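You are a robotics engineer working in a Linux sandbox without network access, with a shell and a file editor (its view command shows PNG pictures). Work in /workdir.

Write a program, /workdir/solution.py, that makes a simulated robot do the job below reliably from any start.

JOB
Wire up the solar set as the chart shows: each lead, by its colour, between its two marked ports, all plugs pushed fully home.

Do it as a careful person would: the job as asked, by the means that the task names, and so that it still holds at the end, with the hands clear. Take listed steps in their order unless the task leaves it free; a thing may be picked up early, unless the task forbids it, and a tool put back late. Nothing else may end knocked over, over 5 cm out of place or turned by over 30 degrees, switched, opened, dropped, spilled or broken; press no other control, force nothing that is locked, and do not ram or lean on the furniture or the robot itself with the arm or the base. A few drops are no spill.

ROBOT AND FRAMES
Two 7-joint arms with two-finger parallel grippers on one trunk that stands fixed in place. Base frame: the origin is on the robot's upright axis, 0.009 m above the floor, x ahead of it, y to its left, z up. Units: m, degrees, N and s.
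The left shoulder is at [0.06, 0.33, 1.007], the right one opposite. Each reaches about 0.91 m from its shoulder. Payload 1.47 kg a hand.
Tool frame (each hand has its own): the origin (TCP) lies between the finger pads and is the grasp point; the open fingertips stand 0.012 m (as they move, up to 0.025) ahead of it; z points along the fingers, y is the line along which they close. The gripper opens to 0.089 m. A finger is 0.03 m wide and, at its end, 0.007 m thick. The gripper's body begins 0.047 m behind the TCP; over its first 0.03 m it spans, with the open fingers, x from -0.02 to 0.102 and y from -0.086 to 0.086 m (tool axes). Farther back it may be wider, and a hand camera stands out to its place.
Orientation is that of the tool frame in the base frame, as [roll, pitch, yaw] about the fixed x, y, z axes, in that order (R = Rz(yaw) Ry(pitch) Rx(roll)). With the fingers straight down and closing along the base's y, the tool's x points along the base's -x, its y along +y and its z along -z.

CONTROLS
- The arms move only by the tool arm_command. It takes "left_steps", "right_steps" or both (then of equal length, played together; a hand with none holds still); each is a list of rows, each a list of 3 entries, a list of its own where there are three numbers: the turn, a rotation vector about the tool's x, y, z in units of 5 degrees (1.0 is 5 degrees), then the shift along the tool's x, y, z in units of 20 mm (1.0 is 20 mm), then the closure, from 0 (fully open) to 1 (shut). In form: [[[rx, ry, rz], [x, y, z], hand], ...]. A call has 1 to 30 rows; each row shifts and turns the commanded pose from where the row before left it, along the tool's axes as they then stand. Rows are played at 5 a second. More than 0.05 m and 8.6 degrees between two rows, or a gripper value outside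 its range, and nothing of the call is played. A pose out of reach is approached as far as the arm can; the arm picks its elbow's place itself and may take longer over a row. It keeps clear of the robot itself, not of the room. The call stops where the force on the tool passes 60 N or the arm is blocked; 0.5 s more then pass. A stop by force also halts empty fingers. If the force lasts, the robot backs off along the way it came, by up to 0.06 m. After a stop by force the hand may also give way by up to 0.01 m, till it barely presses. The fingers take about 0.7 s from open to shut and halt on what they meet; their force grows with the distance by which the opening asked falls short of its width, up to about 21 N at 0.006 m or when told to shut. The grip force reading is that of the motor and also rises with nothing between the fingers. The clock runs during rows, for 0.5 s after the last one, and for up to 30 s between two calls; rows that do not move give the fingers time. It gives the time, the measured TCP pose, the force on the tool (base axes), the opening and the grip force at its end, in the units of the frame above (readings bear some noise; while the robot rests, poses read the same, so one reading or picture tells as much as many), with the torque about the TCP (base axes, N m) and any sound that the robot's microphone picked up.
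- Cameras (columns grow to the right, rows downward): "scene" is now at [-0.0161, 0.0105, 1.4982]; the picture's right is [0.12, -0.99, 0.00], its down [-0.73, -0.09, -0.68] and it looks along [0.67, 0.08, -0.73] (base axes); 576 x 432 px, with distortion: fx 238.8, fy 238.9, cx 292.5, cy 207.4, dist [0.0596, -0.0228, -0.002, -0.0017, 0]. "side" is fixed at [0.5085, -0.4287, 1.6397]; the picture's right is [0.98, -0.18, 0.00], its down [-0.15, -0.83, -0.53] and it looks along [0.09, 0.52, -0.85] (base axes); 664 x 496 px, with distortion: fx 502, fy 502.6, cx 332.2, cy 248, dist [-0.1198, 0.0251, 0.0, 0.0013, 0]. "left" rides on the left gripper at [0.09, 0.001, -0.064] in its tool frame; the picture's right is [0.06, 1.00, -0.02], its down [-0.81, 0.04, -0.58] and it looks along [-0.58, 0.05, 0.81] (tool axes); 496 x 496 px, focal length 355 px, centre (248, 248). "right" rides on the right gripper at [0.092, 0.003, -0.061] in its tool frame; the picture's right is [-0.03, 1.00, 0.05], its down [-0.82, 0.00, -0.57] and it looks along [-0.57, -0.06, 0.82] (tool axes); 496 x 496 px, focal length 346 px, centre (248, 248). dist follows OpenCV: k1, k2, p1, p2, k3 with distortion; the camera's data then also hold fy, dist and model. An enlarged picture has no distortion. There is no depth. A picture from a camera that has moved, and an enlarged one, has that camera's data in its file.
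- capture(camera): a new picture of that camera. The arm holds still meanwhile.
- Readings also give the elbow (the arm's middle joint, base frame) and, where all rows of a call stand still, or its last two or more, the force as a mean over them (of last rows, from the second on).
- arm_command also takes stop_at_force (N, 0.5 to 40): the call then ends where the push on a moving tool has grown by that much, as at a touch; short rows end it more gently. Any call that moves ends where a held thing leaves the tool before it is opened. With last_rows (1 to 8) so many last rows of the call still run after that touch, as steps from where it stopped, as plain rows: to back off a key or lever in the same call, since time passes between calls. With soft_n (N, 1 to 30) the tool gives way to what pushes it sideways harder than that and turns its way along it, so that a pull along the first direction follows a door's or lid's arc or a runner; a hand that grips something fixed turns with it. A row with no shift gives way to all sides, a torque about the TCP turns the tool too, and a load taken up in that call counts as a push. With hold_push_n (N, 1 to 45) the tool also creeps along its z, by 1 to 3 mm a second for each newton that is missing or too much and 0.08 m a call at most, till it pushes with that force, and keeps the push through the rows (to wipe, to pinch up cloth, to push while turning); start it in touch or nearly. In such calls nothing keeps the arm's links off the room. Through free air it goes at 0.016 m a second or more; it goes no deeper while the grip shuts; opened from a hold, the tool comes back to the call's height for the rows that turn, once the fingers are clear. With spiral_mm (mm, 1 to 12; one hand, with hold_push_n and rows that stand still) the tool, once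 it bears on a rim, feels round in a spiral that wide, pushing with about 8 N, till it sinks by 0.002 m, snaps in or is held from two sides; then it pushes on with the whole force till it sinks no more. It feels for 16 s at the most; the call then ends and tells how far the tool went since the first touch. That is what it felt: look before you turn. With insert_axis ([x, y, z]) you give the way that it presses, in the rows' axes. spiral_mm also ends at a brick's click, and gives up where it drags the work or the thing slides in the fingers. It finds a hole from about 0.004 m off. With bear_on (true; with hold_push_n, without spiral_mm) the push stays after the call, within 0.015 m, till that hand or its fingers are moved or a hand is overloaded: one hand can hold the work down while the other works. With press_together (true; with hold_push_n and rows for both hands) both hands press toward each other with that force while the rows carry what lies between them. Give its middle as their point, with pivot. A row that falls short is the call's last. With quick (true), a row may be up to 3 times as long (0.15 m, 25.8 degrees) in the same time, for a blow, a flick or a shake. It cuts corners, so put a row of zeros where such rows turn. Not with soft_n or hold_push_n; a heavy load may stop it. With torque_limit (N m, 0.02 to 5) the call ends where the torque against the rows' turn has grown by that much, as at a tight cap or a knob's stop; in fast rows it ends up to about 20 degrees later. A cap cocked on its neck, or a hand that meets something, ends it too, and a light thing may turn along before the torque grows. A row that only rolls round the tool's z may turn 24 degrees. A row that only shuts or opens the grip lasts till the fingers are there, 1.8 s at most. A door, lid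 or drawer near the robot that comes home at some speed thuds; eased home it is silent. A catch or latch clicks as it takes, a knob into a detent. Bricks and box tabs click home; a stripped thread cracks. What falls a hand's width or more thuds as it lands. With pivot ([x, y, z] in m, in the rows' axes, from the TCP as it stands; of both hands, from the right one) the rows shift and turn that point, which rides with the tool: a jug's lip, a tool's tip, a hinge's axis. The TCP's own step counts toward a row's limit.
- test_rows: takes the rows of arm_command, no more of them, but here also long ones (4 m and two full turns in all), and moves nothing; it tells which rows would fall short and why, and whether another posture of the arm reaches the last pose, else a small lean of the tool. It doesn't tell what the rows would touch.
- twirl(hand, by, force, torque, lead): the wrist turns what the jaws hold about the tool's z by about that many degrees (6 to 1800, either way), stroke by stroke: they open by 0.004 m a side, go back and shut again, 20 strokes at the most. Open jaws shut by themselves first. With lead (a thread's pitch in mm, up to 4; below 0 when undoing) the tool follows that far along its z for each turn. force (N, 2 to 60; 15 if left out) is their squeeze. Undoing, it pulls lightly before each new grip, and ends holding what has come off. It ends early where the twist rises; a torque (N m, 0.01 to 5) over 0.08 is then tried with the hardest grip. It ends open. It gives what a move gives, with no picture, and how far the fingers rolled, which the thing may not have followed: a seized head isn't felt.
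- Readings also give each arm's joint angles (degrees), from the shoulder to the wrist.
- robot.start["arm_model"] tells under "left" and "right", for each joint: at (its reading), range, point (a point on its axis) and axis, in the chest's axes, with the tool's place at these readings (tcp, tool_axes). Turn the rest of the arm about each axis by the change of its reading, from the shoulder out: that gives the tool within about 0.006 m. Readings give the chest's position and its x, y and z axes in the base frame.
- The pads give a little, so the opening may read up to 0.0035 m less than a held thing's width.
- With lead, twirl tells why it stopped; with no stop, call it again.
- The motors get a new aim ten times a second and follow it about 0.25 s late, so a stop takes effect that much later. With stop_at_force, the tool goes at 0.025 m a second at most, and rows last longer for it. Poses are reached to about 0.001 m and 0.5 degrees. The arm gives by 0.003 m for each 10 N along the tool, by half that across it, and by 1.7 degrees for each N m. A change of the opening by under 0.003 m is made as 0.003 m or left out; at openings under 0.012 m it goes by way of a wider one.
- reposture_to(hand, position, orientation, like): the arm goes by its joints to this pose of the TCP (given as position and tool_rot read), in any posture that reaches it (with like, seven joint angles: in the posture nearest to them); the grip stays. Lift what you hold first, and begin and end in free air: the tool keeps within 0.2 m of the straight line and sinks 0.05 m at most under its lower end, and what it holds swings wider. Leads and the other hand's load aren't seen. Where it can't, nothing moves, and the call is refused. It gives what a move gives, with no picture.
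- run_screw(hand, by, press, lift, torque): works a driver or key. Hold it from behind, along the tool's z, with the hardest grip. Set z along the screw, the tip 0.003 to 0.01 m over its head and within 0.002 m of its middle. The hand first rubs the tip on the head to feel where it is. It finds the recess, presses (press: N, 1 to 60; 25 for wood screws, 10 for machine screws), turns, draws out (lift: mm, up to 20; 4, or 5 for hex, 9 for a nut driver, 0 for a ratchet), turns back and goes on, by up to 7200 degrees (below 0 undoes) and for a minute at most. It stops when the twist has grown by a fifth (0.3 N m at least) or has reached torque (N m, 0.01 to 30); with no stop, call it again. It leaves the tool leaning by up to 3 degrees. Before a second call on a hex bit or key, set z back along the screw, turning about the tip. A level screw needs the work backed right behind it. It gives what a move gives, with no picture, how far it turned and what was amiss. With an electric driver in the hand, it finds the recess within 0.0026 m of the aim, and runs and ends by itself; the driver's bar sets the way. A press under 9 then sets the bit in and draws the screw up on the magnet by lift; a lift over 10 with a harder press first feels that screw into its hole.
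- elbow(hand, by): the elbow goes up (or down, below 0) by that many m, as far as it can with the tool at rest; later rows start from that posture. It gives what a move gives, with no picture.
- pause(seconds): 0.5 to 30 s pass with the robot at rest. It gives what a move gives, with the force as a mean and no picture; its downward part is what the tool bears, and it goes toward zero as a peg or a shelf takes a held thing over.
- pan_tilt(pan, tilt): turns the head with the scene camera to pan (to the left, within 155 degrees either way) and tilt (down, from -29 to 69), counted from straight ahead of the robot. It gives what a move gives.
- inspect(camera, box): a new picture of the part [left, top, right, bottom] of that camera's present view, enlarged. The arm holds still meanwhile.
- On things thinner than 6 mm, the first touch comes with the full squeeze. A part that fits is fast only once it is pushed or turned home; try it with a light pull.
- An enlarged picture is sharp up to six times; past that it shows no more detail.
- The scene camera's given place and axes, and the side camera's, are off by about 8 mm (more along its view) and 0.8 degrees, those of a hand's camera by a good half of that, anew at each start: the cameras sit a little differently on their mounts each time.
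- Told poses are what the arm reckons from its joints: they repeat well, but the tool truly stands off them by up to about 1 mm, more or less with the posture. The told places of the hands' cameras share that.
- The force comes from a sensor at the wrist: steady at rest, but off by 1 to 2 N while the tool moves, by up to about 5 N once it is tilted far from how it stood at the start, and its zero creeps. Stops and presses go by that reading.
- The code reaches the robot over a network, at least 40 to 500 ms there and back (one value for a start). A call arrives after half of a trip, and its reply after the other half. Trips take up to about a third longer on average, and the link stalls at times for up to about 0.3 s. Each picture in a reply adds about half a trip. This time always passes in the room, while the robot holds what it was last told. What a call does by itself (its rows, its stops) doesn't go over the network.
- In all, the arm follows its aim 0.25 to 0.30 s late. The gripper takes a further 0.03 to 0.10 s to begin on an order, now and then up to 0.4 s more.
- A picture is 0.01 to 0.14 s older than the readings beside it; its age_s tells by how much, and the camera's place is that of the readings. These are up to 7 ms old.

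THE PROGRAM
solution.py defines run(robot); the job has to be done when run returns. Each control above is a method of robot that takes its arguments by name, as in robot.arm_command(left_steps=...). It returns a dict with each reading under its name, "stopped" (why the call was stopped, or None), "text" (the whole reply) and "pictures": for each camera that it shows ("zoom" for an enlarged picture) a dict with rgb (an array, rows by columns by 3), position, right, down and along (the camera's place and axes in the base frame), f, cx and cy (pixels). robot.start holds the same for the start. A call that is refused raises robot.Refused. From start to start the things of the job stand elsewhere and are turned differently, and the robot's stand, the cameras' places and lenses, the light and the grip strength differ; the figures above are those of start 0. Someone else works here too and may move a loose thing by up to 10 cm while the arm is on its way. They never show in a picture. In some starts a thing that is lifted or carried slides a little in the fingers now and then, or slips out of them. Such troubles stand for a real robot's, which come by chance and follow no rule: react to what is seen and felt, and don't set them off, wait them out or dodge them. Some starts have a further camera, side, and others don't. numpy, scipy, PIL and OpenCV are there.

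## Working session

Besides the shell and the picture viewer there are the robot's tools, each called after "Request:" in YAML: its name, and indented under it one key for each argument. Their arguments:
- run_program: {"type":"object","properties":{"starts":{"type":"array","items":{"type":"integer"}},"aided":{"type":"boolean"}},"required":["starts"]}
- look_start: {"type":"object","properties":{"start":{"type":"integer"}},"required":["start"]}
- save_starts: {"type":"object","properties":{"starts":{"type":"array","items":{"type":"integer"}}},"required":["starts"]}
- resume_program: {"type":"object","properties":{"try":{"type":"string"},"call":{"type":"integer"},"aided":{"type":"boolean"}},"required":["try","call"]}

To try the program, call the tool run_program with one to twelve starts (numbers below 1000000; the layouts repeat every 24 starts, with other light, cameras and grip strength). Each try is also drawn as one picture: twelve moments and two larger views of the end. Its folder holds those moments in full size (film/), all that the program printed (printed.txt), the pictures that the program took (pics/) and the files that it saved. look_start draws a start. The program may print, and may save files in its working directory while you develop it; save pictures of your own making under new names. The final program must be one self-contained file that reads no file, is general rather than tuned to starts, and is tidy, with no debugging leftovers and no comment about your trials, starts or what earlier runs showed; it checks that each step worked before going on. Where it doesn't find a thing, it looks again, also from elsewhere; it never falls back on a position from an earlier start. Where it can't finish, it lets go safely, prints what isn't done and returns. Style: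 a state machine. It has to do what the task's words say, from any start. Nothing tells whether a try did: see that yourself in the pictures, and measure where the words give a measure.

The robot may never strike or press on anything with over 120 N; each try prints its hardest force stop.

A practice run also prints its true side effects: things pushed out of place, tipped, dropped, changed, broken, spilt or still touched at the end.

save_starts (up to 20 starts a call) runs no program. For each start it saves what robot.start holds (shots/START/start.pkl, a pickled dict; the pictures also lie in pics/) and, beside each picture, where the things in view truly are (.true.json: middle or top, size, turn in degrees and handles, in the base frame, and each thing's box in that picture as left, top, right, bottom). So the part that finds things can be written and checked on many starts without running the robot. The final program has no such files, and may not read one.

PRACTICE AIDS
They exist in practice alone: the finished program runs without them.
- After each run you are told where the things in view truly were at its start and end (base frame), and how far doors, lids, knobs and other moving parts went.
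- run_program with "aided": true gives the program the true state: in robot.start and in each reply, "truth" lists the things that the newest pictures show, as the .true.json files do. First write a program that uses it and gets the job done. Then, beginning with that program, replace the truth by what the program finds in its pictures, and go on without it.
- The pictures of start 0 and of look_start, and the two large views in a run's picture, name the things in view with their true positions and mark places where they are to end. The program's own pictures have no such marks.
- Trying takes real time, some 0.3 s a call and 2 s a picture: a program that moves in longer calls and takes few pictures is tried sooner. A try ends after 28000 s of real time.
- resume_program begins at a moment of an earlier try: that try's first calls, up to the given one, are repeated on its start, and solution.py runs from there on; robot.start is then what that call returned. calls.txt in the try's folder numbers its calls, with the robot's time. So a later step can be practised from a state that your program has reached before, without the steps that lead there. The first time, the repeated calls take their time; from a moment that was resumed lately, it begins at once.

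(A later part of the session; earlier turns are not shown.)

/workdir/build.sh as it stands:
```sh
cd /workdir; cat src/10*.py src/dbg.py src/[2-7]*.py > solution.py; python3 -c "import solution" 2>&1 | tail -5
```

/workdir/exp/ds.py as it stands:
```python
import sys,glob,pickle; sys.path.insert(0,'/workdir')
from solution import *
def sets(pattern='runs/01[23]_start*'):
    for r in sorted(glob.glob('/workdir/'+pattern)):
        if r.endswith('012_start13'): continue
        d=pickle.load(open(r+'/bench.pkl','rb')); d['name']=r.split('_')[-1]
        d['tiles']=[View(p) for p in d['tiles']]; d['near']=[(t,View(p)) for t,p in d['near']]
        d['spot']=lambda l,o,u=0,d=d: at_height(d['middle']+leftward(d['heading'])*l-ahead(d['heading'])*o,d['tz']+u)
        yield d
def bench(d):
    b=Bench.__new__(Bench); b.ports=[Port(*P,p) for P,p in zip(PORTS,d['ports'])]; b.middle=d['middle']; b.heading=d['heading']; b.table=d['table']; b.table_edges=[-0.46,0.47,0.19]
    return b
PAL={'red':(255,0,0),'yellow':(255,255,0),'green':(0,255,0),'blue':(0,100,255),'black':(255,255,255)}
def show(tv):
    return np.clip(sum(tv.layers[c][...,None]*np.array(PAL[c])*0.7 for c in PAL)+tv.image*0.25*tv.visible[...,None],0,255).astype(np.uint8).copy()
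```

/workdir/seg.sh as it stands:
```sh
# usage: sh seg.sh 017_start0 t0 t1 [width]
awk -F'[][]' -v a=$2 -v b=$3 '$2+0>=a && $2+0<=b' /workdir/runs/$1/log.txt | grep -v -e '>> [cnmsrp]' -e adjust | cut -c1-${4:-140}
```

View /tmp/m.png

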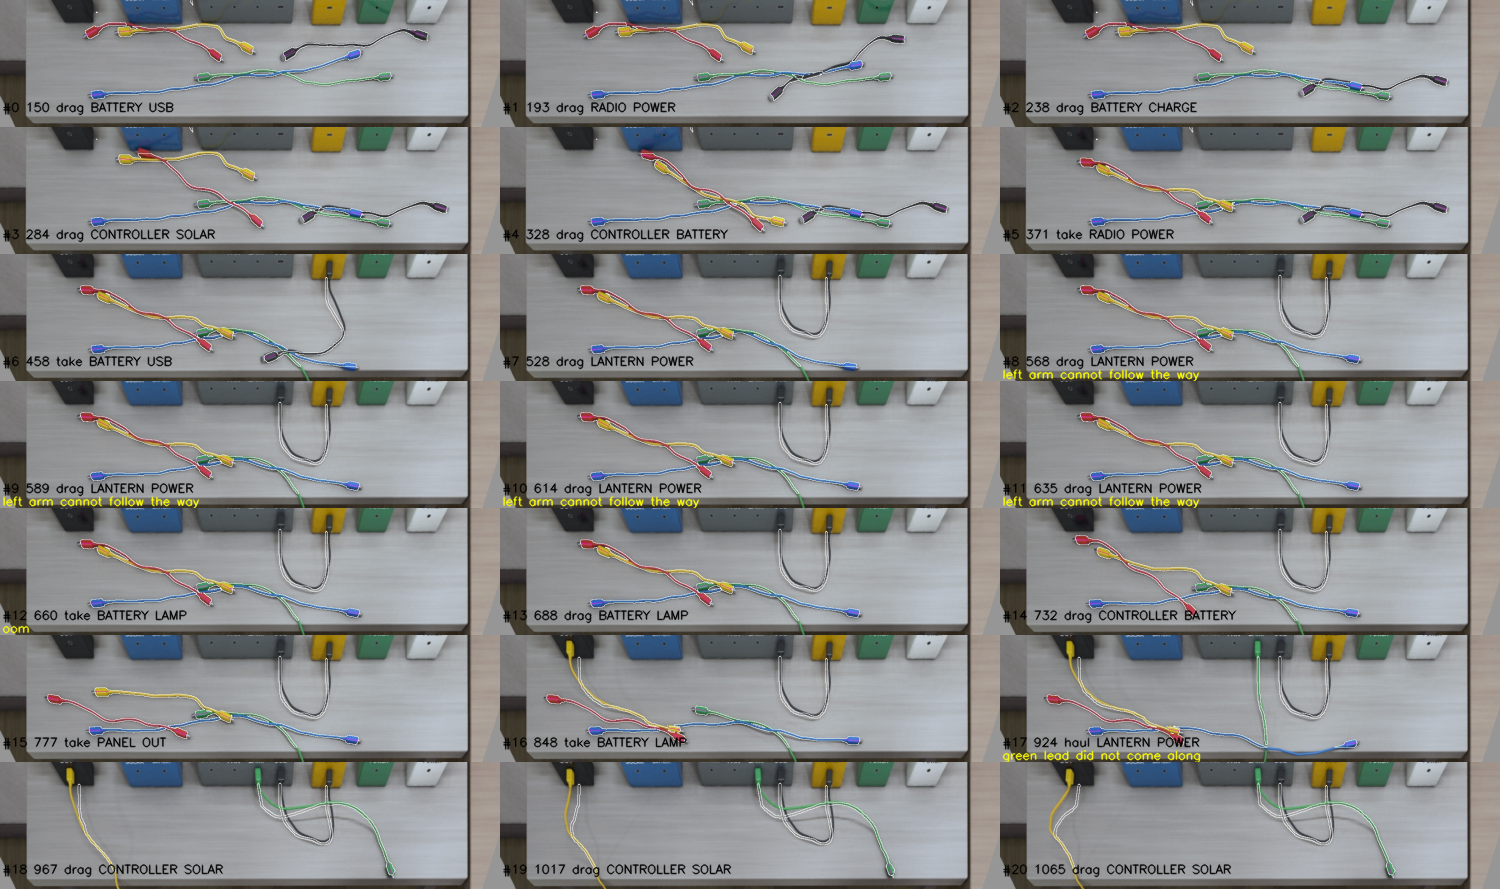

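```bash
cd /workdir && sh seg.sh 045_start93 940 1017 200; ls exp; cat resume.sh
```

```text
[940] touch -2.5543 0.7408 [ 0.5 -0.1  0. ] True
[954] MSG right ['heard: thud, thud, thud, thud'] [ 0.5546 -0.3039  0.7692] [ 0.5  1.1 -0.6] 0.0501
[954] STOP {'stop_at_force': 6} [ 0.5546 -0.3039  0.7692] [ 0.5  1.1 -0.6] stopped in row 20 (right hand): the force on the tool changed by as mu
[956] SETBACK the green lead did not come along
[967] pic 40
[967] choose [('yellow', 'SOLAR', 'l', 'H', -1.3), ('yellow', 'SOLAR', 'l', 'yel', -1.8), ('yellow', 'SOLAR', 'l', 'yel', -1.8), ('yellow', 'SOLAR', 'l', 'yel', -2.0), ('green', 'POWER', 'r', 'P', 9.4
[967] >> drag_lead ('CHARGE CONTROLLER SOLAR', 'left')
[976] drag yellow False False [0.3178 0.1641 0.006 ] [0.4378 0.1166 0.006 ] turn 35 skew 0 tilt 20 crowd 0
[988] touch 0.2582 0.7436 [-0.2 -0.1  0.1] True
[990] drag width 0.0029 [-0.1  0.2 -0.1]
[998] >> leave_lead 
[1004] STOP {'stop_at_force': 8} [0.6111 0.4368 0.8464] [ 1.7 -1.8 -2.1] stopped in row 3 (left hand): the force on the tool changed by as much
[1013] MSG left ['stopped in row 9 (left hand): the arm was blocked; the commanded pose is now the measured one'] [0.623  0.3986 0.9071] [  9.1  -4.7 -18.2] 0.0123
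[1013] STOP {} [0.623  0.3986 0.9071] [  9.1  -4.7 -18.2] stopped in row 9 (left hand): the arm was blocked; the commanded pose 
[1015] MSG left ['stopped (left hand): the held thing left the tool; the commanded pose is now the measured one'] [0.616  0.4253 0.9901] [0.9 3.1 7.3] 0.0104
[1017] pic 42
[1017] choose [('yellow', 'SOLAR', 'l', 'H', -1.2), ('yellow', 'SOLAR', 'l', 'yel', -1.8), ('yellow', 'SOLAR', 'l', 'yel', -1.8), ('yellow', 'SOLAR', 'l', 'yel', -1.6), ('green', 'POWER', 'r', 'P', 8.
[1017] >> drag_lead ('CHARGE CONTROLLER SOLAR', 'left')
base.py
cal.py
calfit.py
calset.pkl
calset.py
col.py
dark.py
ds.py
e1.py
e2.py
edges.py
entry.py
finals.py
first.py
held.py
held2.py
jfit.py
jfit2.py
jfit3.py
kin.py
lay.py
n2.py
n3.py
n4.py
nv.py
peek.py
plan.py
scan.py
scan2.py
scan3.py
see.py
snaps.py
tries.py
tv.py
widths.py
# usage: sh resume.sh RUN TIME : builds a solution that goes on from the snapshot at that time, and tells the call
cd /workdir; sh build.sh
f=$(ls runs/$1/snap_*.pkl | awk -F'snap_' -v t=$2 '$2+0<=t' | tail -1)
cat >> solution.py <<X


def run(robot):
    w = DBG.restore(robot, '/workdir/$f')
    w.find_ports = w.survey
    $3
    w.run()
X
python3 - <<X
import solution
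solution.DBG.restore(None,'$f'); t=solution.DBG.t
print('$f',t,[l.strip() for l in open('runs/$1/calls.txt') if abs(float(l.split()[1])-t)<0.35])
X
```

```bash
cd /workdir && for f in runs/0[234]*/log.txt; do awk -v r=${f:5:12} '/>> /{s=$3} /STOP/ && (s=="leave_lead"||s=="recover"||s=="push_plug"||s=="press_plug"||s=="survey"||s=="check_plug"){print r,s,substr($0,1,100)}' $f; done | cut -c1-130; cat exp/plan.py | head -50; cat exp/base.py
```

```text
020_start29/ recover [1016] STOP {'stop_at_force': 9} [ 0.3238 -0.6377  0.8194] [ 2.7  0.5 -1.3] stopped in row 3 (right 
020_start29/ recover [1437] STOP {'stop_at_force': 5} [ 0.3692 -0.5436  0.7647] [ 1.3 -2.6  0.2] stopped in row 1 (right 
020_start29/ recover [1441] STOP {'stop_at_force': 9} [ 0.3599 -0.5472  0.808 ] [ 3.5 -3.6 -0.2] stopped in row 2 (right 
020_start29/ recover [1444] STOP {'stop_at_force': 9} [ 0.3589 -0.5273  0.7962] [ 2.3 -4.  -1.4] stopped in row 2 (right 
021_start44/ push_plug [514] STOP {} [0.7032 0.095  0.798 ] [ 0.3 -0.8 -1. ] stopped in row 3 (right hand): the arm was blo
021_start44/ recover [818] STOP {'stop_at_force': 5} [0.6637 0.088  0.7738] [-1.4 -0.5  2.2] stopped in row 2 (left hand)
021_start44/ push_plug [1734] STOP {} [ 0.7072 -0.0045  0.8054] [-0.6 -1.6  0.5] stopped in row 3 (left hand): the arm was 
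021_start44/ recover [2066] STOP {'stop_at_force': 5} [ 0.6702 -0.0069  0.7749] [-0.2 -1.   2.6] stopped in row 2 (left h
031_start44/ recover [1223] STOP {'stop_at_force': 9} [0.5933 0.2449 0.8262] [ 4.1  2.4 -0.2] stopped in row 2 (left hand
031_start55/ recover [426] STOP {'stop_at_force': 8} [0.6225 0.2425 0.8307] [ 2.8  3.5 -1.9] stopped in row 2 (left hand)
031_start55/ recover [429] STOP {'stop_at_force': 5} [0.625  0.2425 0.7923] [1.7 2.2 1.7] stopped in row 2 (left hand): t
032_start65/ recover [1687] STOP {'stop_at_force': 8} [0.6505 0.2803 0.8259] [ 4.4  4.3 -2.4] stopped in row 2 (left hand
032_start65/ recover [1690] STOP {'stop_at_force': 5} [0.6523 0.2793 0.7933] [1.6 2.4 0.6] stopped in row 2 (left hand): 
035_start64/ push_plug [624] STOP {} [ 0.6424 -0.2529  0.8008] [-2.9 -0.9 -0.1] stopped in row 2 (right hand): the arm was 
035_start64/ recover [1463] STOP {'stop_at_force': 9} [ 0.5207 -0.2426  0.821 ] [ 5.2  0.3 -1. ] stopped in row 2 (right 
035_start64/ recover [1467] STOP {'stop_at_force': 9} [ 0.5167 -0.2361  0.8079] [ 8.1 -2.6 -1.2] stopped in row 1 (right 
035_start64/ recover [1469] STOP {'stop_at_force': 9} [ 0.518  -0.2411  0.8072] [ 8.  -0.6 -0.7] stopped in row 1 (right 
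035_start64/ survey [1474] STOP {} [ 0.5352 -0.243   0.8859] [ 15.8  -0.2 -12.3] stopped in row 9 (right hand): the forc
036_start76/ recover [494] STOP {'stop_at_force': 5} [ 0.5758 -0.0682  0.7805] [ 0.5 -1.2 -0.4] stopped in row 1 (right h
037_start62/ press_plug [1367] STOP {} [0.6515 0.2244 0.7929] [-1.3  1.2  1. ] stopped in row 2 (left hand): the arm was blo
037_start69/ recover [687] STOP {'stop_at_force': 5} [0.5822 0.3066 0.7721] [-0.7  1.  -1.7] stopped in row 1 (left hand)
037_start75/ leave_lead [1206] STOP {'stop_at_force': 8} [ 0.5692 -0.2671  0.8528] [ 0.9  0.7 -0.2] stopped in row 3 (right 
043_start74/ push_plug [1231] STOP {} [0.6291 0.4166 0.7954] [-4.5 -1.6  1.4] stopped in row 2 (left hand): the arm was blo
043_start79/ leave_lead [967] STOP {'stop_at_force': 8} [0.565  0.325  0.8793] [-0.4 -0.7 -1.4] stopped in row 3 (left hand)
043_start84/ press_plug [1086] STOP {'stop_at_force': 5} [ 0.6335 -0.3342  0.8088] [-1.3  0.8  0.7] stopped in row 1 (right 
043_start88/ recover [918] STOP {'stop_at_force': 8} [ 0.5657 -0.3665  0.8146] [ 2.5  2.7 -1.8] stopped in row 2 (right h
043_start88/ recover [986] STOP {'stop_at_force': 8} [0.6089 0.0812 0.8107] [ 1.9 -1.  -2.6] stopped in row 2 (right hand
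043_start88/ recover [995] STOP {'stop_at_force': 10} [0.6124 0.0633 0.847 ] [ 0.5 -0.2 -1.5] stopped in row 3 (right han
043_start88/ recover [1168] STOP {'stop_at_force': 5} [0.6457 0.1388 0.7726] [0. 0. 0.] stopped in row 2 (left hand): the
043_start92/ leave_lead [510] STOP {'stop_at_force': 8} [0.5892 0.4265 0.8293] [ 3.6  1.2 -1.8] stopped in row 2 (left hand)
045_start81/ recover [808] STOP {'stop_at_force': 8} [0.5871 0.0439 0.8658] [ 1.3 -1.2 -2.1] stopped in row 4 (left hand)
045_start93/ leave_lead [1004] STOP {'stop_at_force': 8} [0.6111 0.4368 0.8464] [ 1.7 -1.8 -2.1] stopped in row 3 (left hand
045_start93/ survey [1013] STOP {} [0.623  0.3986 0.9071] [  9.1  -4.7 -18.2] stopped in row 9 (left hand): the arm was 
045_start93/ leave_lead [1053] STOP {'stop_at_force': 8} [0.6071 0.432  0.8748] [ 1.4 -1.  -2.1] stopped in row 3 (left hand
045_start93/ press_plug [1460] STOP {'stop_at_force': 5} [0.6937 0.3769 0.8065] [-1.4 -0.8  2.1] stopped in row 1 (left hand
import sys,time; sys.path.insert(0,'/workdir/exp')
from ds import *
import solution
class R:
    Refused=KeyError
solution.DBG.log=staticmethod(lambda *a: print(str(a)[:900]) if a[0]=='choose' else 0); solution.DBG.survey=staticmethod(lambda w:0)
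for d in list(sets())[:int(sys.argv[1])]:
    r=R(); r.start=pickle.load(open('/workdir/shots/%s/start.pkl'%d['name'][5:],'rb'))
    w=Wiring(r); b=w.bench; o=bench(d); b.ports,b.middle,b.heading,b.table,b.table_edges=o.ports,o.middle,o.heading,o.table,o.table_edges; b.obstacles=b.boxes()
    for p,c in zip(b.ports,'yellow yellow red red blue green black black green blue'.split()): p.colour=c
    t=time.process_time()
    w.take_stock(b.top_view(d["tiles"],b.spot(0,0.09,0.005),1.1,0.28,1*MM))()
    print(d['name'],round(time.process_time()-t,1))
    b.ports[0].filled=True; w.take_stock(w.view)
import numpy as np, cv2, pickle
from scipy.spatial.transform import Rotation as Rot

def unit(v):
    v=np.asarray(v,float); return v/np.linalg.norm(v)
def tool_R(yaw,tilt,roll=0):
    """fingers down, camera behind, heading yaw; tilt leans the fingers forward"""
    R0=np.array([[-1,0,0],[0,1,0],[0,0,-1.]])
    return Rot.from_euler('z',yaw,degrees=True).as_matrix()@Rot.from_euler('x',roll,degrees=True).as_matrix()@Rot.from_euler('y',-tilt,degrees=True).as_matrix()@R0
class Rb:
    def __init__(s,robot):
        s.r=robot; s.last=robot.start; s.grip={'left':0,'right':0}; s.n=0
    def pose(s,h):
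        return np.array(s.last[h+'_position']),Rot.from_euler('xyz',s.last[h+'_tool_rot'],degrees=True).as_matrix()
    def rows(s,h,p,R=None,step=0.04,ang=7.5,grip=None):
        p0,R0=s.pose(h)
        if R is None: R=R0
        if grip is not None: s.grip[h]=grip
        p=np.array(p,float)
        rv=Rot.from_matrix(R0.T@R).as_rotvec()
        n=max(1,int(np.ceil(max(np.linalg.norm(p-p0)/step,np.degrees(np.linalg.norm(rv))/ang))))
        rows=[];Rc=R0
        for i in range(n):
            rows.append([list(map(float,np.degrees(rv)/n/5)),list(map(float,Rc.T@(p-p0)/n/0.02)),float(s.grip[h])])
            Rc=Rc@Rot.from_rotvec(rv/n).as_matrix()
        return rows
    def move(s,h,p,R=None,step=0.04,ang=7.5,grip=None,**kw):
        rows=s.rows(h,p,R,step,ang,grip)
        for i in range(0,len(rows),30):
            s.last=s.r.arm_command(**{h+'_steps':rows[i:i+30]},**kw)
            if s.last['stopped']: break
        q,Q=s.pose(h)
        print('move',h,'t',s.last['t'],'err mm',np.round((q-p)*1000,1),'rot',None if R is None else np.round(np.degrees(Rot.from_matrix(Q@R.T).as_rotvec()),1),'F',s.last[h+'_force'],'w',s.last[h+'_width'],(s.last['stopped'] or '')[:60]) if s.n==0 else 0
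        return s.last
    def setgrip(s,h,g):
        s.grip[h]=g
        s.last=s.r.arm_command(**{h+'_steps':[[[0,0,0],[0,0,0],g]]*2})
        print('grip',g,s.last[h+'_width'],s.last[h+'_gripper_force'],s.last[h+'_force'],s.last[h+'_position'])
    def cap(s,c):
        o=s.r.capture(camera=c); return o['pictures'][c]
    def zoom(s,c,box):
        o=s.r.inspect(camera=c,box=[int(round(b)) for b in box]); return o['pictures']['zoom']
def proj(pic,P):
    d=np.asarray(P,float)-pic['position']
    x=d@pic['right']/(d@pic['along']); y=d@pic['down']/(d@pic['along'])
    if 'dist' in pic:
        k1,k2,p1,p2,k3=pic['dist']; r=x*x+y*y; g=1+k1*r+k2*r*r+k3*r**3
        x,y=x*g+2*p1*x*y+p2*(r+2*x*x),y*g+p1*(r+2*y*y)+2*p2*x*y
    return np.stack([pic['cx']+pic['f']*x,pic['cy']+pic.get('fy',pic['f'])*y],-1)
def TB(head,tilt): return tool_R(head+180,-tilt)
def hv(a): return np.array([np.cos(np.radians(a)),np.sin(np.radians(a)),0])
def plugs(o,name):
    return [t for t in o['truth'] if t['name']==name] if isinstance(o['truth'],list) else [t for t in o['truth']['things'] if t['name']==name]
def zat(b,h,P,half=42):
    pic=b.cap(h); u,v=proj(pic,P); return b.zoom(h,[u-half,v-half,u+half,v+half])
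APEX=np.array([-0.015,0,0.025]); FRONT=np.array([0.015,0,0.025]); UP=np.array([0,0,1.])
```

```bash
cd /workdir && ls && wc -l src/* && cat build.sh && cat ed.py
```

```text
at.py
build.sh
dev.py
ed.py
exp
forces.sh
mont.py
pics
pics.py
rep.sh
resume.sh
runs
seg.sh
shots
solution.py
src
src_032
src_037
src_043
src_045
start0
story.py
tale.py
v
zooms.py
   209 src/10_geometry.py
   301 src/20_robot.py
    40 src/30_row.py
   271 src/32_ports.py
   229 src/40_leads.py
   365 src/50_bench.py
   227 src/60_grips.py
   772 src/70_machine.py
   118 src/dbg.py
  2532 total
cd /workdir; cat src/10*.py src/dbg.py src/[2-7]*.py > solution.py; python3 -c "import solution" 2>&1 | tail -5
class F:
    def __init__(s,n):
        import glob; s.p=glob.glob('/workdir/src/%s*.py'%n)[0]; s.s=open(s.p).read()
    def __enter__(s): return s
    def __exit__(s,*a):
        if a[0] is None: open(s.p,'w').write(s.s)
    def r(s,a,b):
        assert s.s.count(a)==1,(s.s.count(a),a[:70]); s.s=s.s.replace(a,b)
    def span(s,a,b,new):
        i=s.s.index(a); j=s.s.index(b,i) if b else len(s.s); s.s=s.s[:i]+new+s.s[j:]
```

```bash
cd /workdir && sed -n 1,420p src/70_machine.py
```

```text
# ---------------------------------------------------------------- the state machine

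MOST_ATTEMPTS = 20          # for one port, pulling its lead into the open included
HARDEST_PUSH = 44.0         # N
FLUSH = 0.65 * MM           # the most by which a plug that was home may seem to have come out again
# For each new grip on a plug, the tries: mm left of and over the port, and the most N with which to bear on its rim.
AIMS = [[(0, 0, 15), (0, -2, 13), (0, 2, 13), (2, 0, 13), (-2, 0, 13)],
        [(0, 0, 30), (0, -3.5, 15), (0, 3.5, 15)]]


@dataclass(eq=False)
class Errand:
    """The plug that is being dealt with."""
    port: Port
    grip: Grip
    plug: Plug = None
    hold: np.ndarray = None      # where the fingers are to take hold
    dragged: str = ''            # for a drag: the colour of the lead that is to be moved
    drag: tuple = None           # and the shift and turn that it is to get
    haul: list = None            # for a lead that hangs from the table: the hand's way along it
    shoulder: np.ndarray = None  # of a held plug: the middle of its body's front, in tool axes
    skew: float = 0.0            # and by how many degrees it sits turned between the fingers
    socket: np.ndarray = None    # where the held plug is to meet its port
    missed: bool = False         # its tip has met the rim
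    snapped: bool = False        # it has been heard to snap home
    gap: float = 0.0             # between the body of a plug in its port and the device's face
    presses: int = 0             # that the plug has got from behind

    @property
    def arm(self):
        return self.grip.arm

    @property
    def askew(self):
        return abs(self.skew) > 4 or abs(self.shoulder[1]) > 4 * MM


class Wiring:
    """Each state is a method that does one step, checks it and returns the next state."""

    def __init__(self, robot):
        self.bench = Bench(robot)
        self.errand = None
        self.view = None
        self.loose = {}          # for each colour, its plugs that lie on the table
        self.cords = {}          # and, once it is plugged in, its lead from there on
        self.failures = []       # errands that went wrong
        self.crowded = set()     # ports whose plugs have had no room for the fingers since a lead was last moved
        self.to_check = []       # ports whose plugs are to be looked at next
        self.checked = set()     # ports that have been looked at since a lead was last moved
        self.further_looks = 0
        self.dice = np.random.default_rng(0)

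    def run(self):
        state = self.find_ports
        while state:
            DBG.log('>>', state.__name__, self.errand and (str(self.errand.port), self.errand.arm.name) if state.__name__ in ('take_plug', 'drag_lead', 'haul_lead') else '')  # DBG
            try:
                state = state()
            except (Setback, self.bench.robot.Refused) as setback:
                DBG.log('SETBACK', setback)  # DBG
                if not self.errand:
                    print(f'Giving up: {setback}.')
                state = self.recover if self.errand else self.finish if state != self.finish else None

    # ------------------------------------------------------------ looking and choosing

    def find_ports(self):
        self.bench.find_ports()
        return self.read_chart

    def read_chart(self):
        self.bench.read_chart()
        return self.measure_row

    def measure_row(self):
        """Measures the outermost ports from close by, which also lines up the head's camera."""
        bench = self.bench
        by_place = sorted(bench.ports, key=lambda port: bench.left_of(port.point))
        for end in (by_place[:4], by_place[:-5:-1]):
            for port in end:
                pose = socket_pose(bench, port)
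                with contextlib.suppress(Setback):
                    bench.measure(max(bench.arms, key=lambda arm: arm.kinematics.comfort(*pose)), port)
                    break
                DBG.log('SETBACK measure_row', port)  # DBG
        if not any(port.as_seen_by for port in bench.ports):
            raise Setback('no port could be measured')
        return self.survey

    def survey(self):
        self.errand = None
        DBG.snapshot(self)  # DBG
        return self.take_stock(self.bench.survey())

    def look_again(self):
        """Looks from a hand for a lead that the head has found no way to take."""
        bench = self.bench
        ports = [port for port in bench.ports if not port.filled]
        rounds, which = divmod(self.further_looks, len(ports))
        self.further_looks += 1
        left = np.clip(bench.left_of(ports[which].point) + (0, 0.15, -0.15)[rounds % 3], -0.3, 0.3)
        with contextlib.suppress(Setback):
            return self.take_stock(bench.survey_by_hand(left))
        return self.survey

    def take_stock(self, view):
        """Finds the leads in a view of the table; a loose plug too many casts doubt on those that are plugged in."""
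        self.view = view
        for colour in COLOURS:
            plugs = view.plugs(colour)
            filled = [port for port in self.bench.ports if port.colour == colour and port.filled]
            self.loose[colour] = plugs[:2 - len(filled)]
            if sum(plug.score > 0.85 for plug in plugs) + len(filled) > 2:
                self.to_check += [port for port in filled if port not in self.checked.union(self.to_check)]
            if filled:
                self.cords[colour] = view.hanging_cord(colour, [port.point for port in filled], self.loose[colour])
        DBG.survey(self)  # DBG
        return self.next_check if self.to_check else self.choose

    def open_ports(self, colour):
        return [port for port in self.bench.ports if port.colour == colour and not port.filled]

    def partner(self, port):
        return next(other for other in self.bench.ports if other.colour == port.colour and other is not port)

    def lead_ends(self, colour):
        """For each open port of a lead: the port, its plug, and the lead from that end on."""
        ports, plugs = self.open_ports(colour), self.loose[colour]
        if len(ports) < 2:
            cords = [self.cords[colour][::-1]] * len(ports)
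        else:
            tips = [plug.point(BODY_LENGTH / 2) for plug in plugs]
            sure = all(plug.score > 0.75 for plug in plugs)
            cords = [self.view.cord(colour, *tips)] if sure else [self.view.cord(colour, tip) for tip in tips]
            cords = (cords + [cords[0][::-1]])[:2]
        ends = [(plug, cord) if plug else self.unseen_end(colour, cord)
                for plug, cord in itertools.zip_longest(plugs, cords) if plug or len(cord) > 4]
        if colour == 'black' and len(plugs) == 2:
            ports.sort(key=lambda port: PLUG_SIZES[port.kind][0])
            ends.sort(key=lambda end: end[0].width)
        else:
            ports.sort(key=lambda port: self.bench.left_of(port.point))
            ends.sort(key=lambda end: self.bench.left_of(end[0].middle))
        return [(port, *end) for port, end in zip(ports, ends)]

    def unseen_end(self, colour, cord):
        """The likely plug at the beginning of a cord, and the cord with what may hang over the table's edge."""
        if self.bench.table_margin(cord[0]) < 0.015:
            cord = np.vstack([cord[0] + np.outer(np.arange(12, 0, -1) * CORD_STEP, unit(cord[0] - cord[4])), cord])
        return end_plug(colour, cord[::4]), cord

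    def choose(self):
        """Picks a plug to pull out of a corner before other leads cover it, or else the easiest to plug in."""
        bench, errands = self.bench, []
        for port, plug, cord in (end for colour in COLOURS for end in self.lead_ends(colour)):
            if port.attempts < MOST_ATTEMPTS:
                errands += self.edge_errands(port, cord) + self.hauling_errands(port, plug, cord)
                errands += (self.plug_errands(port, plug, cord)
                            or self.drag_errands(port, plug, cord) + self.clearing_errands(port, plug))
        DBG.log('choose', [(e.port.colour, e.port.label, e.arm.name[0], 'H' if e.haul else 'T' if not e.dragged else 'P' if e.plug else e.dragged[:3], round(float(e.grip.cost), 1)) for e in errands])  # DBG
        if errands:
            self.errand = min(errands, key=lambda errand: errand.grip.cost + 0.4 * errand.port.attempts)
            self.errand.port.attempts += 1
            self.checked.clear()
            return self.haul_lead if self.errand.haul else self.drag_lead if self.errand.dragged else self.measure_port
        if self.further_looks < 8 and any(not port.filled and port.attempts < MOST_ATTEMPTS for port in bench.ports):
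            return self.look_again
        self.to_check = sorted((port for port in bench.ports if port.filled and port not in self.checked),
                               key=lambda port: (port.plugged_by.side, bench.left_of(port.point)))
        return self.next_check if self.to_check else self.finish

    def plug_errands(self, port, plug, cord):
        """Ways to take a plug straight to its port."""
        errands = []
        for arm in self.bench.arms:
            failures = self.failures_at(port, arm, plug.middle)
            grip = failures < 2 and port not in self.crowded and plug_grip(self.bench, self.view, arm, plug, port)
            if grip:
                doubts = 2 * (failures + port.missed_by.count(arm)) + (not self.bench.sightings[arm])
                grip.cost += self.order_cost(port) + self.aftermath(port, plug, cord) + doubts
                errands.append(Errand(port, grip, plug, plug.middle))
        return errands

    def failures_at(self, port, arm, place, dragged=''):
        return sum((errand.port, errand.arm, errand.dragged) == (port, arm, dragged)
                   and level_distance(errand.hold, place) < 0.02 for errand in self.failures)

    def order_cost(self, port):
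        """Higher for a lead that will hang around others which are not yet done."""
        low, high = sorted(self.bench.left_of(end.point) for end in (port, self.partner(port)))
        return 6 * len({other.colour for other in self.bench.ports
                        if not other.filled and low < self.bench.left_of(other.point) < high})

    def aftermath(self, port, plug, cord):
        """Higher for a move that shoves slack across the table, buries the other end or covers other plugs."""
        bench, outward, partner = self.bench, -ahead(self.bench.heading), self.partner(port)
        far_end, cost = partner.point, -2.0       # a lead that is fast at one end only may spring off the table
        if not partner.filled and len(cord) > 30:
            links = cord[:14:-4]
            drawn = trailed(links, at_height(port.point + outward * 0.075 - links[-1], 0))
            before, after = (resting_cost(bench, self.view, end_plug(port.colour, line), partner)
                             for line in (links, drawn))
            slack = level_distance(plug.middle, cord[-1]) - level_distance(port.point + outward * 0.07, cord[-1])
            far_end, cost = drawn[0], 20 * max(slack - 0.05, 0) + 0.5 * np.clip(after - before, 0, 5)
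        bow = 0.17 if partner.filled else 0.11
        corners = [port.point, port.point + outward * bow, far_end + outward * bow * partner.filled, far_end]
        t = np.linspace(0, 1, 40)[:, None]
        curve = np.hstack([(1 - t) ** 3, 3 * t * (1 - t) ** 2, 3 * t ** 2 * (1 - t), t ** 3]) @ corners
        return cost + 3.5 * hindrance(curve, self.other_plugs(port.colour))

    def other_plugs(self, *colours):
        return [plug for colour in COLOURS if colour not in colours for plug in self.loose[colour]]

    def chance(self, port):
        """A random cost that grows with the attempts, so that what has not helped is not done over and over."""
        return self.dice.random() * 0.2 * port.attempts

    def drag_errands(self, port, plug, cord):
        """Ways to take hold of a lead near a plug that cannot be taken where it lies, and to move it."""
        bench, partner, chance = self.bench, self.partner(port), functools.partial(self.chance, port)
        holds = [(cord[:i + 1], heading_of(cord[i - 2] - cord[i + 2]), CORD_WIDTH)
                 for i in range(9 if plug.score else 3, len(cord) - 8, 2) if cord[i, 2] < bench.table + 0.015]
        if len(cord) > 8:
            body = plug.point(np.array([BODY_LENGTH / 2, -2 * MM]))
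            holds.insert(0, (body, plug.heading, PLUG_SIZES[port.kind][0]))
        grips = []
        for tail, heading, thickness in holds:
            if len(tail) > 44 and len(grips) > 2:
                break
            grip = drag_grip(bench, self.view, bench.arms, port.colour, tail[-1], heading, thickness)
            if grip:
                grip.cost += 1.2 + len(tail) / 12 + chance()
                grip.cost += 2 * self.failures_at(port, grip.arm, tail[-1], port.colour)
                grips.append((grip, tail))
        cornered = bench.table_margin(plug.middle) < 0 or plug.score and not any(
            plug_grip(bench, self.view, arm, plug, port) for arm in bench.arms)
        errands = []
        for grip, tail in sorted(grips, key=lambda option: option[0].cost)[:3]:
            cost, *drag = best_drag(bench, self.view, port, tail, cord[len(tail) + 1:],
                                    partner.point if partner.filled else None, self.other_plugs(port.colour), chance)
            if cornered and port.attempts < 5 and grip.crowd < CROWDED:
                grip.cost = (grip.cost + cost) / 5 - 3
            else:
                grip.cost += cost + self.order_cost(port)
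            if cost < np.inf:
                errands.append(Errand(port, grip, plug if len(tail) == 2 else None, tail[-1], port.colour, drag))
        return errands

    def clearing_errands(self, port, plug):
        """Ways to move other leads off a plug."""
        bench, chance, errands = self.bench, functools.partial(self.chance, port), []
        for colour in other_colours(port.colour):
            line = self.cords[colour] if len(self.open_ports(colour)) < 2 else self.view.cord(colour)
            if len(line) < 20 or hindrance(line, [plug]) < 1:
                continue
            options = [(cord_grip(bench, self.view, colour, line, i), i) for i in range(10, len(line) - 10, 2)
                       if level_distance(line[i], plug.middle) < 0.07]
            for grip, i in sorted((option for option in options if option[0]), key=lambda option: option[0].cost)[:5]:
                cost, *drag = best_clearing(bench, line, i, plug, self.other_plugs(colour, port.colour), chance)
                grip.cost += 5 + cost + 2 * self.failures_at(port, grip.arm, line[i], colour) + self.order_cost(port)
                if cost < np.inf:
                    errands.append(Errand(port, grip, None, line[i], colour, drag))
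        return errands

    def edge_errands(self, port, cord):
        """Ways to draw a loose lead in from the table's edge, over which it would slide when one end is carried off."""
        bench, errands = self.bench, []
        if NO_EDGE: return []  # DBG
        margins = bench.table_edges[2] - bench.out_of(cord[:len(cord) // 2 + 1])
        if self.partner(port).filled or len(cord) < 30 or margins.min() > 8 * MM or port.attempts > 5:
            return []
        for i in (i for i in range(10, len(margins)) if 0.01 < margins[i] < 0.02):
            grip = cord_grip(bench, self.view, port.colour, cord, i)
            if grip:
                shift = ahead(bench.heading) * 0.045
                grip.cost += (self.order_cost(port) - 1 + 2 * self.failures_at(port, grip.arm, cord[i], port.colour)
                              + 2 * hindrance(cord[i - 10:i + 10] + shift, self.other_plugs(port.colour)))
                errands.append(Errand(port, grip, None, cord[i], port.colour, (shift, 0.0)))
        return errands

    def hauling_errands(self, port, plug, cord):
        """Ways to fetch the loose end of a lead that hangs down from the table."""
        bench, partner, errands = self.bench, self.partner(port), []
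        if not partner.filled or plug.score or bench.table_margin(plug.middle) > 0:
            return []
        hanging = (level_distance(port.point, partner.point) + SPARE_LENGTH
                   - CORD_STEP * np.sum(bench.table_margin(cord) > 0))
        for arm in bench.arms:
            cost, way = hauling_way(bench, self.view, arm, port, partner.point, cord)
            if len(way) > 4:
                cost += self.failures_at(port, arm, way[0][0], port.colour) + self.chance(port) - 18 * hanging
                errands.append(Errand(port, Grip(arm, *way[0], 0.05, cost), None, way[0][0], port.colour, haul=way))
        return errands

    # ------------------------------------------------------------ handling a lead

    def lower_onto(self, grip, onward, highest):
        """Brings the open fingers down until they touch, `highest` over the table at most; gives that height."""
        bench, arm = self.bench, grip.arm
        if not bench.fly(arm, grip.position + UP * 0.05, grip.axes, grip.opening, [(grip.position, grip.axes)] + onward):
            raise Setback(f'the {arm.name} arm cannot follow the way')
        if arm.move(grip.position + UP * 0.016, stop_at_force=5):
            arm.settle(arm.aim, 0.7 * MM)
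            arm.move(arm.aim - UP * 0.022, stride=1.2 * MM, stop_at_force=3)
        touch = (arm.position + arm.axes @ HEEL)[2]
        DBG.log('touch', (touch - self.bench.table) * 1000, touch, arm.force, bool(arm.stopped))  # DBG
        if not arm.stopped or touch - bench.table > highest:
            raise Setback('the fingers did not come down on the table')
        rise = max(bench.table + CORD_WIDTH - touch, 0.5 * MM) + MM if grip.raised else 0.0
        arm.move(at_height(arm.aim, arm.position[2] + HEEL_GAP + rise))
        return touch

    def drag_lead(self):
        """Takes hold of a lead and moves it, so that a plug comes to lie in the open."""
        bench, errand, arm, colour = self.bench, self.errand, self.errand.arm, self.errand.dragged
        bench.see_to_camera(arm, errand.port.attempts)
        hold = errand.hold
        axes = tool_axes(heading_of(errand.grip.axes[:, 0]), 35)
        if errand.plug:
            view, plug = self.look_at_plug(axes)
            holds = [(plug.point(along * MM), plug.heading, max(plug.width, 0.011)) for along in (-4, 4, 10)]
        else:
            view = bench.look_down(arm, colour, hold, axes)
            cord = view.cord(colour)
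            holds = [(cord[i], heading_of(cord[i - 2] - cord[i + 2]), CORD_WIDTH) for i in range(2, len(cord) - 2)
                     if level_distance(cord[i], hold) < 0.014]
            DBG.near(self, view, [])  # DBG
        grips = [(drag_grip(bench, view, [arm], colour, *hold), *hold) for hold in holds]
        grips = [option for option in grips if option[0]]
        if not grips:
            raise Setback(f'the {colour} lead cannot be taken where it was seen')
        grip, point, heading, _ = min(grips, key=lambda option: option[0].cost + 10 * level_distance(option[1], hold))
        errand.grip = grip
        shift, turn = errand.drag
        skew = wrap(2 * (heading_of(grip.axes[:, 0]) - heading)) / 2
        swing = Rotation.from_euler('z', np.clip(turn - skew, -55, 55), degrees=True).as_matrix()
        goal = point + shift + swing @ (grip.position - point) + UP * (3 * MM + CORD_WIDTH * grip.raised)
        axes = swing @ grip.axes
        while bench.clearance(goal, axes, grip.opening) < 8 * MM:
            goal -= ahead(bench.heading) * 5 * MM
        lift = UP * 0.014
        way = [(grip.position + lift, grip.axes), ((grip.position + goal) / 2 + lift, grip.axes), (goal + lift, axes)]
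        DBG.log('drag', colour, bool(errand.plug), grip.raised, bench.in_row_measures(point), bench.in_row_measures(point + shift), 'turn %.0f skew %.0f tilt %.0f crowd %.0f' % (turn, skew, np.degrees(np.arccos(-grip.axes[2, 2])), grip.crowd))  # DBG
        self.lower_onto(grip, way, 9 * MM)
        arm.set_opening(0)
        DBG.log('drag width', arm.width, arm.force)  # DBG
        if arm.width < 0.8 * MM:
            raise Setback(f'the fingers missed the {colour} lead')
        arm.move(arm.aim + UP * 3 * MM)
        if not arm.follow(way, stop_at_force=7):
            self.slacken(arm)
            raise Setback(f'the {colour} lead did not come along')
        near_plug = any(level_distance(plug.middle, point) < 0.07 for plug in self.loose[colour])
        if abs(turn) > 30 and near_plug and errand.port.attempts > 1 and self.partner(errand.port).filled:
            self.overbend(arm, np.sign(turn))
        arm.move(goal, axes, stop_at_force=3)
        return self.leave_lead

    def overbend(self, arm, side):
        """Turns a held plug well past the way it is to lie, and back, so that its cord keeps some of the bend."""
        bench, pivot, poses = self.bench, arm.aim + arm.aim_axes @ HEEL, [(arm.aim, arm.aim_axes)]
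        for angle in range(15, 91, 15):
            swing = Rotation.from_euler('z', side * angle, degrees=True).as_matrix()
            pose = pivot + swing @ (arm.aim - pivot), swing @ arm.aim_axes
            if not (bench.clearance(*pose, 0.02) > 0.01 and bench.wrist_passes(arm, [pose])
                    and arm.can_follow(poses + [pose])):
                break
            poses.append(pose)
        DBG.log('overbend', len(poses) * 15 - 15)  # DBG
        arm.follow(poses, stop_at_force=7)
        arm.move(*poses[0], stop_at_force=10)

    def haul_lead(self):
        """Stands the open fingers astride a cord and moves them along the table, so that its hanging end comes up."""
        errand, arm = self.errand, self.errand.arm
        self.lower_onto(errand.grip, errand.haul, 3 * MM)
        lift = UP * (arm.aim[2] - errand.grip.position[2] + 0.7 * MM)
        if not arm.follow([(position + lift, axes) for position, axes in errand.haul], 0.02, stop_at_force=6):
            self.slacken(arm)
            raise Setback(f'the {errand.port.colour} lead did not come along')
        return self.leave_lead

    def leave_lead(self):
        errand = self.errand
        self.let_go(errand.arm, errand.grip.opening)
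        self.crowded.clear()
        self.failures = [failure for failure in self.failures if failure.dragged or failure.port is not errand.port]
        self.failures.append(errand)    # should the lead spring back to this place, another way is better
        return self.survey

    def look_at_plug(self, axes):
        """A close view of the errand's plug, and the plug as it lies now."""
        arm, plug = self.errand.arm, self.errand.plug
        aside = tool_axes(heading_of(plug.middle - arm.kinematics.shoulder), 15)
        for pose in ((axes, 0.23), (aside, 0.32)):
            view = self.bench.look_down(arm, plug.colour, plug.middle, *pose)
            near = [found for found in view.plugs(plug.colour) if level_distance(found.middle, plug.middle) < 0.03]
            DBG.near(self, view, near)  # DBG
            if near:
                return view, near[0]
        raise Setback(f'the {plug.colour} plug is no longer where it was seen')

    def let_go(self, arm, opening):
        """Opens the fingers and draws them up from among the cords, yielding to any that clings to them."""
        bench = self.bench
        arm.set_opening(opening)
        start, axes = arm.aim, arm.aim_axes
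        for attempt in range(8):
            low = start + (UP - axes[:, 2] * (3 if attempt else 1)) * 0.015
            if bench.clearance(low, axes, opening) < min(bench.clearance(start, axes, opening), 3 * MM):
                low = start + UP * 0.025
            high = at_height(low - ahead(bench.heading) * 0.01 * (not attempt), max(low[2], bench.table + 0.14))
            if arm.follow([(low, axes), (high, axes)], stop_at_force=8 + 2 * attempt):
                return
            self.slacken(arm)
            arm.set_opening((0.012, 0.035)[attempt % 2])
            start = at_height(arm.aim, start[2])
```

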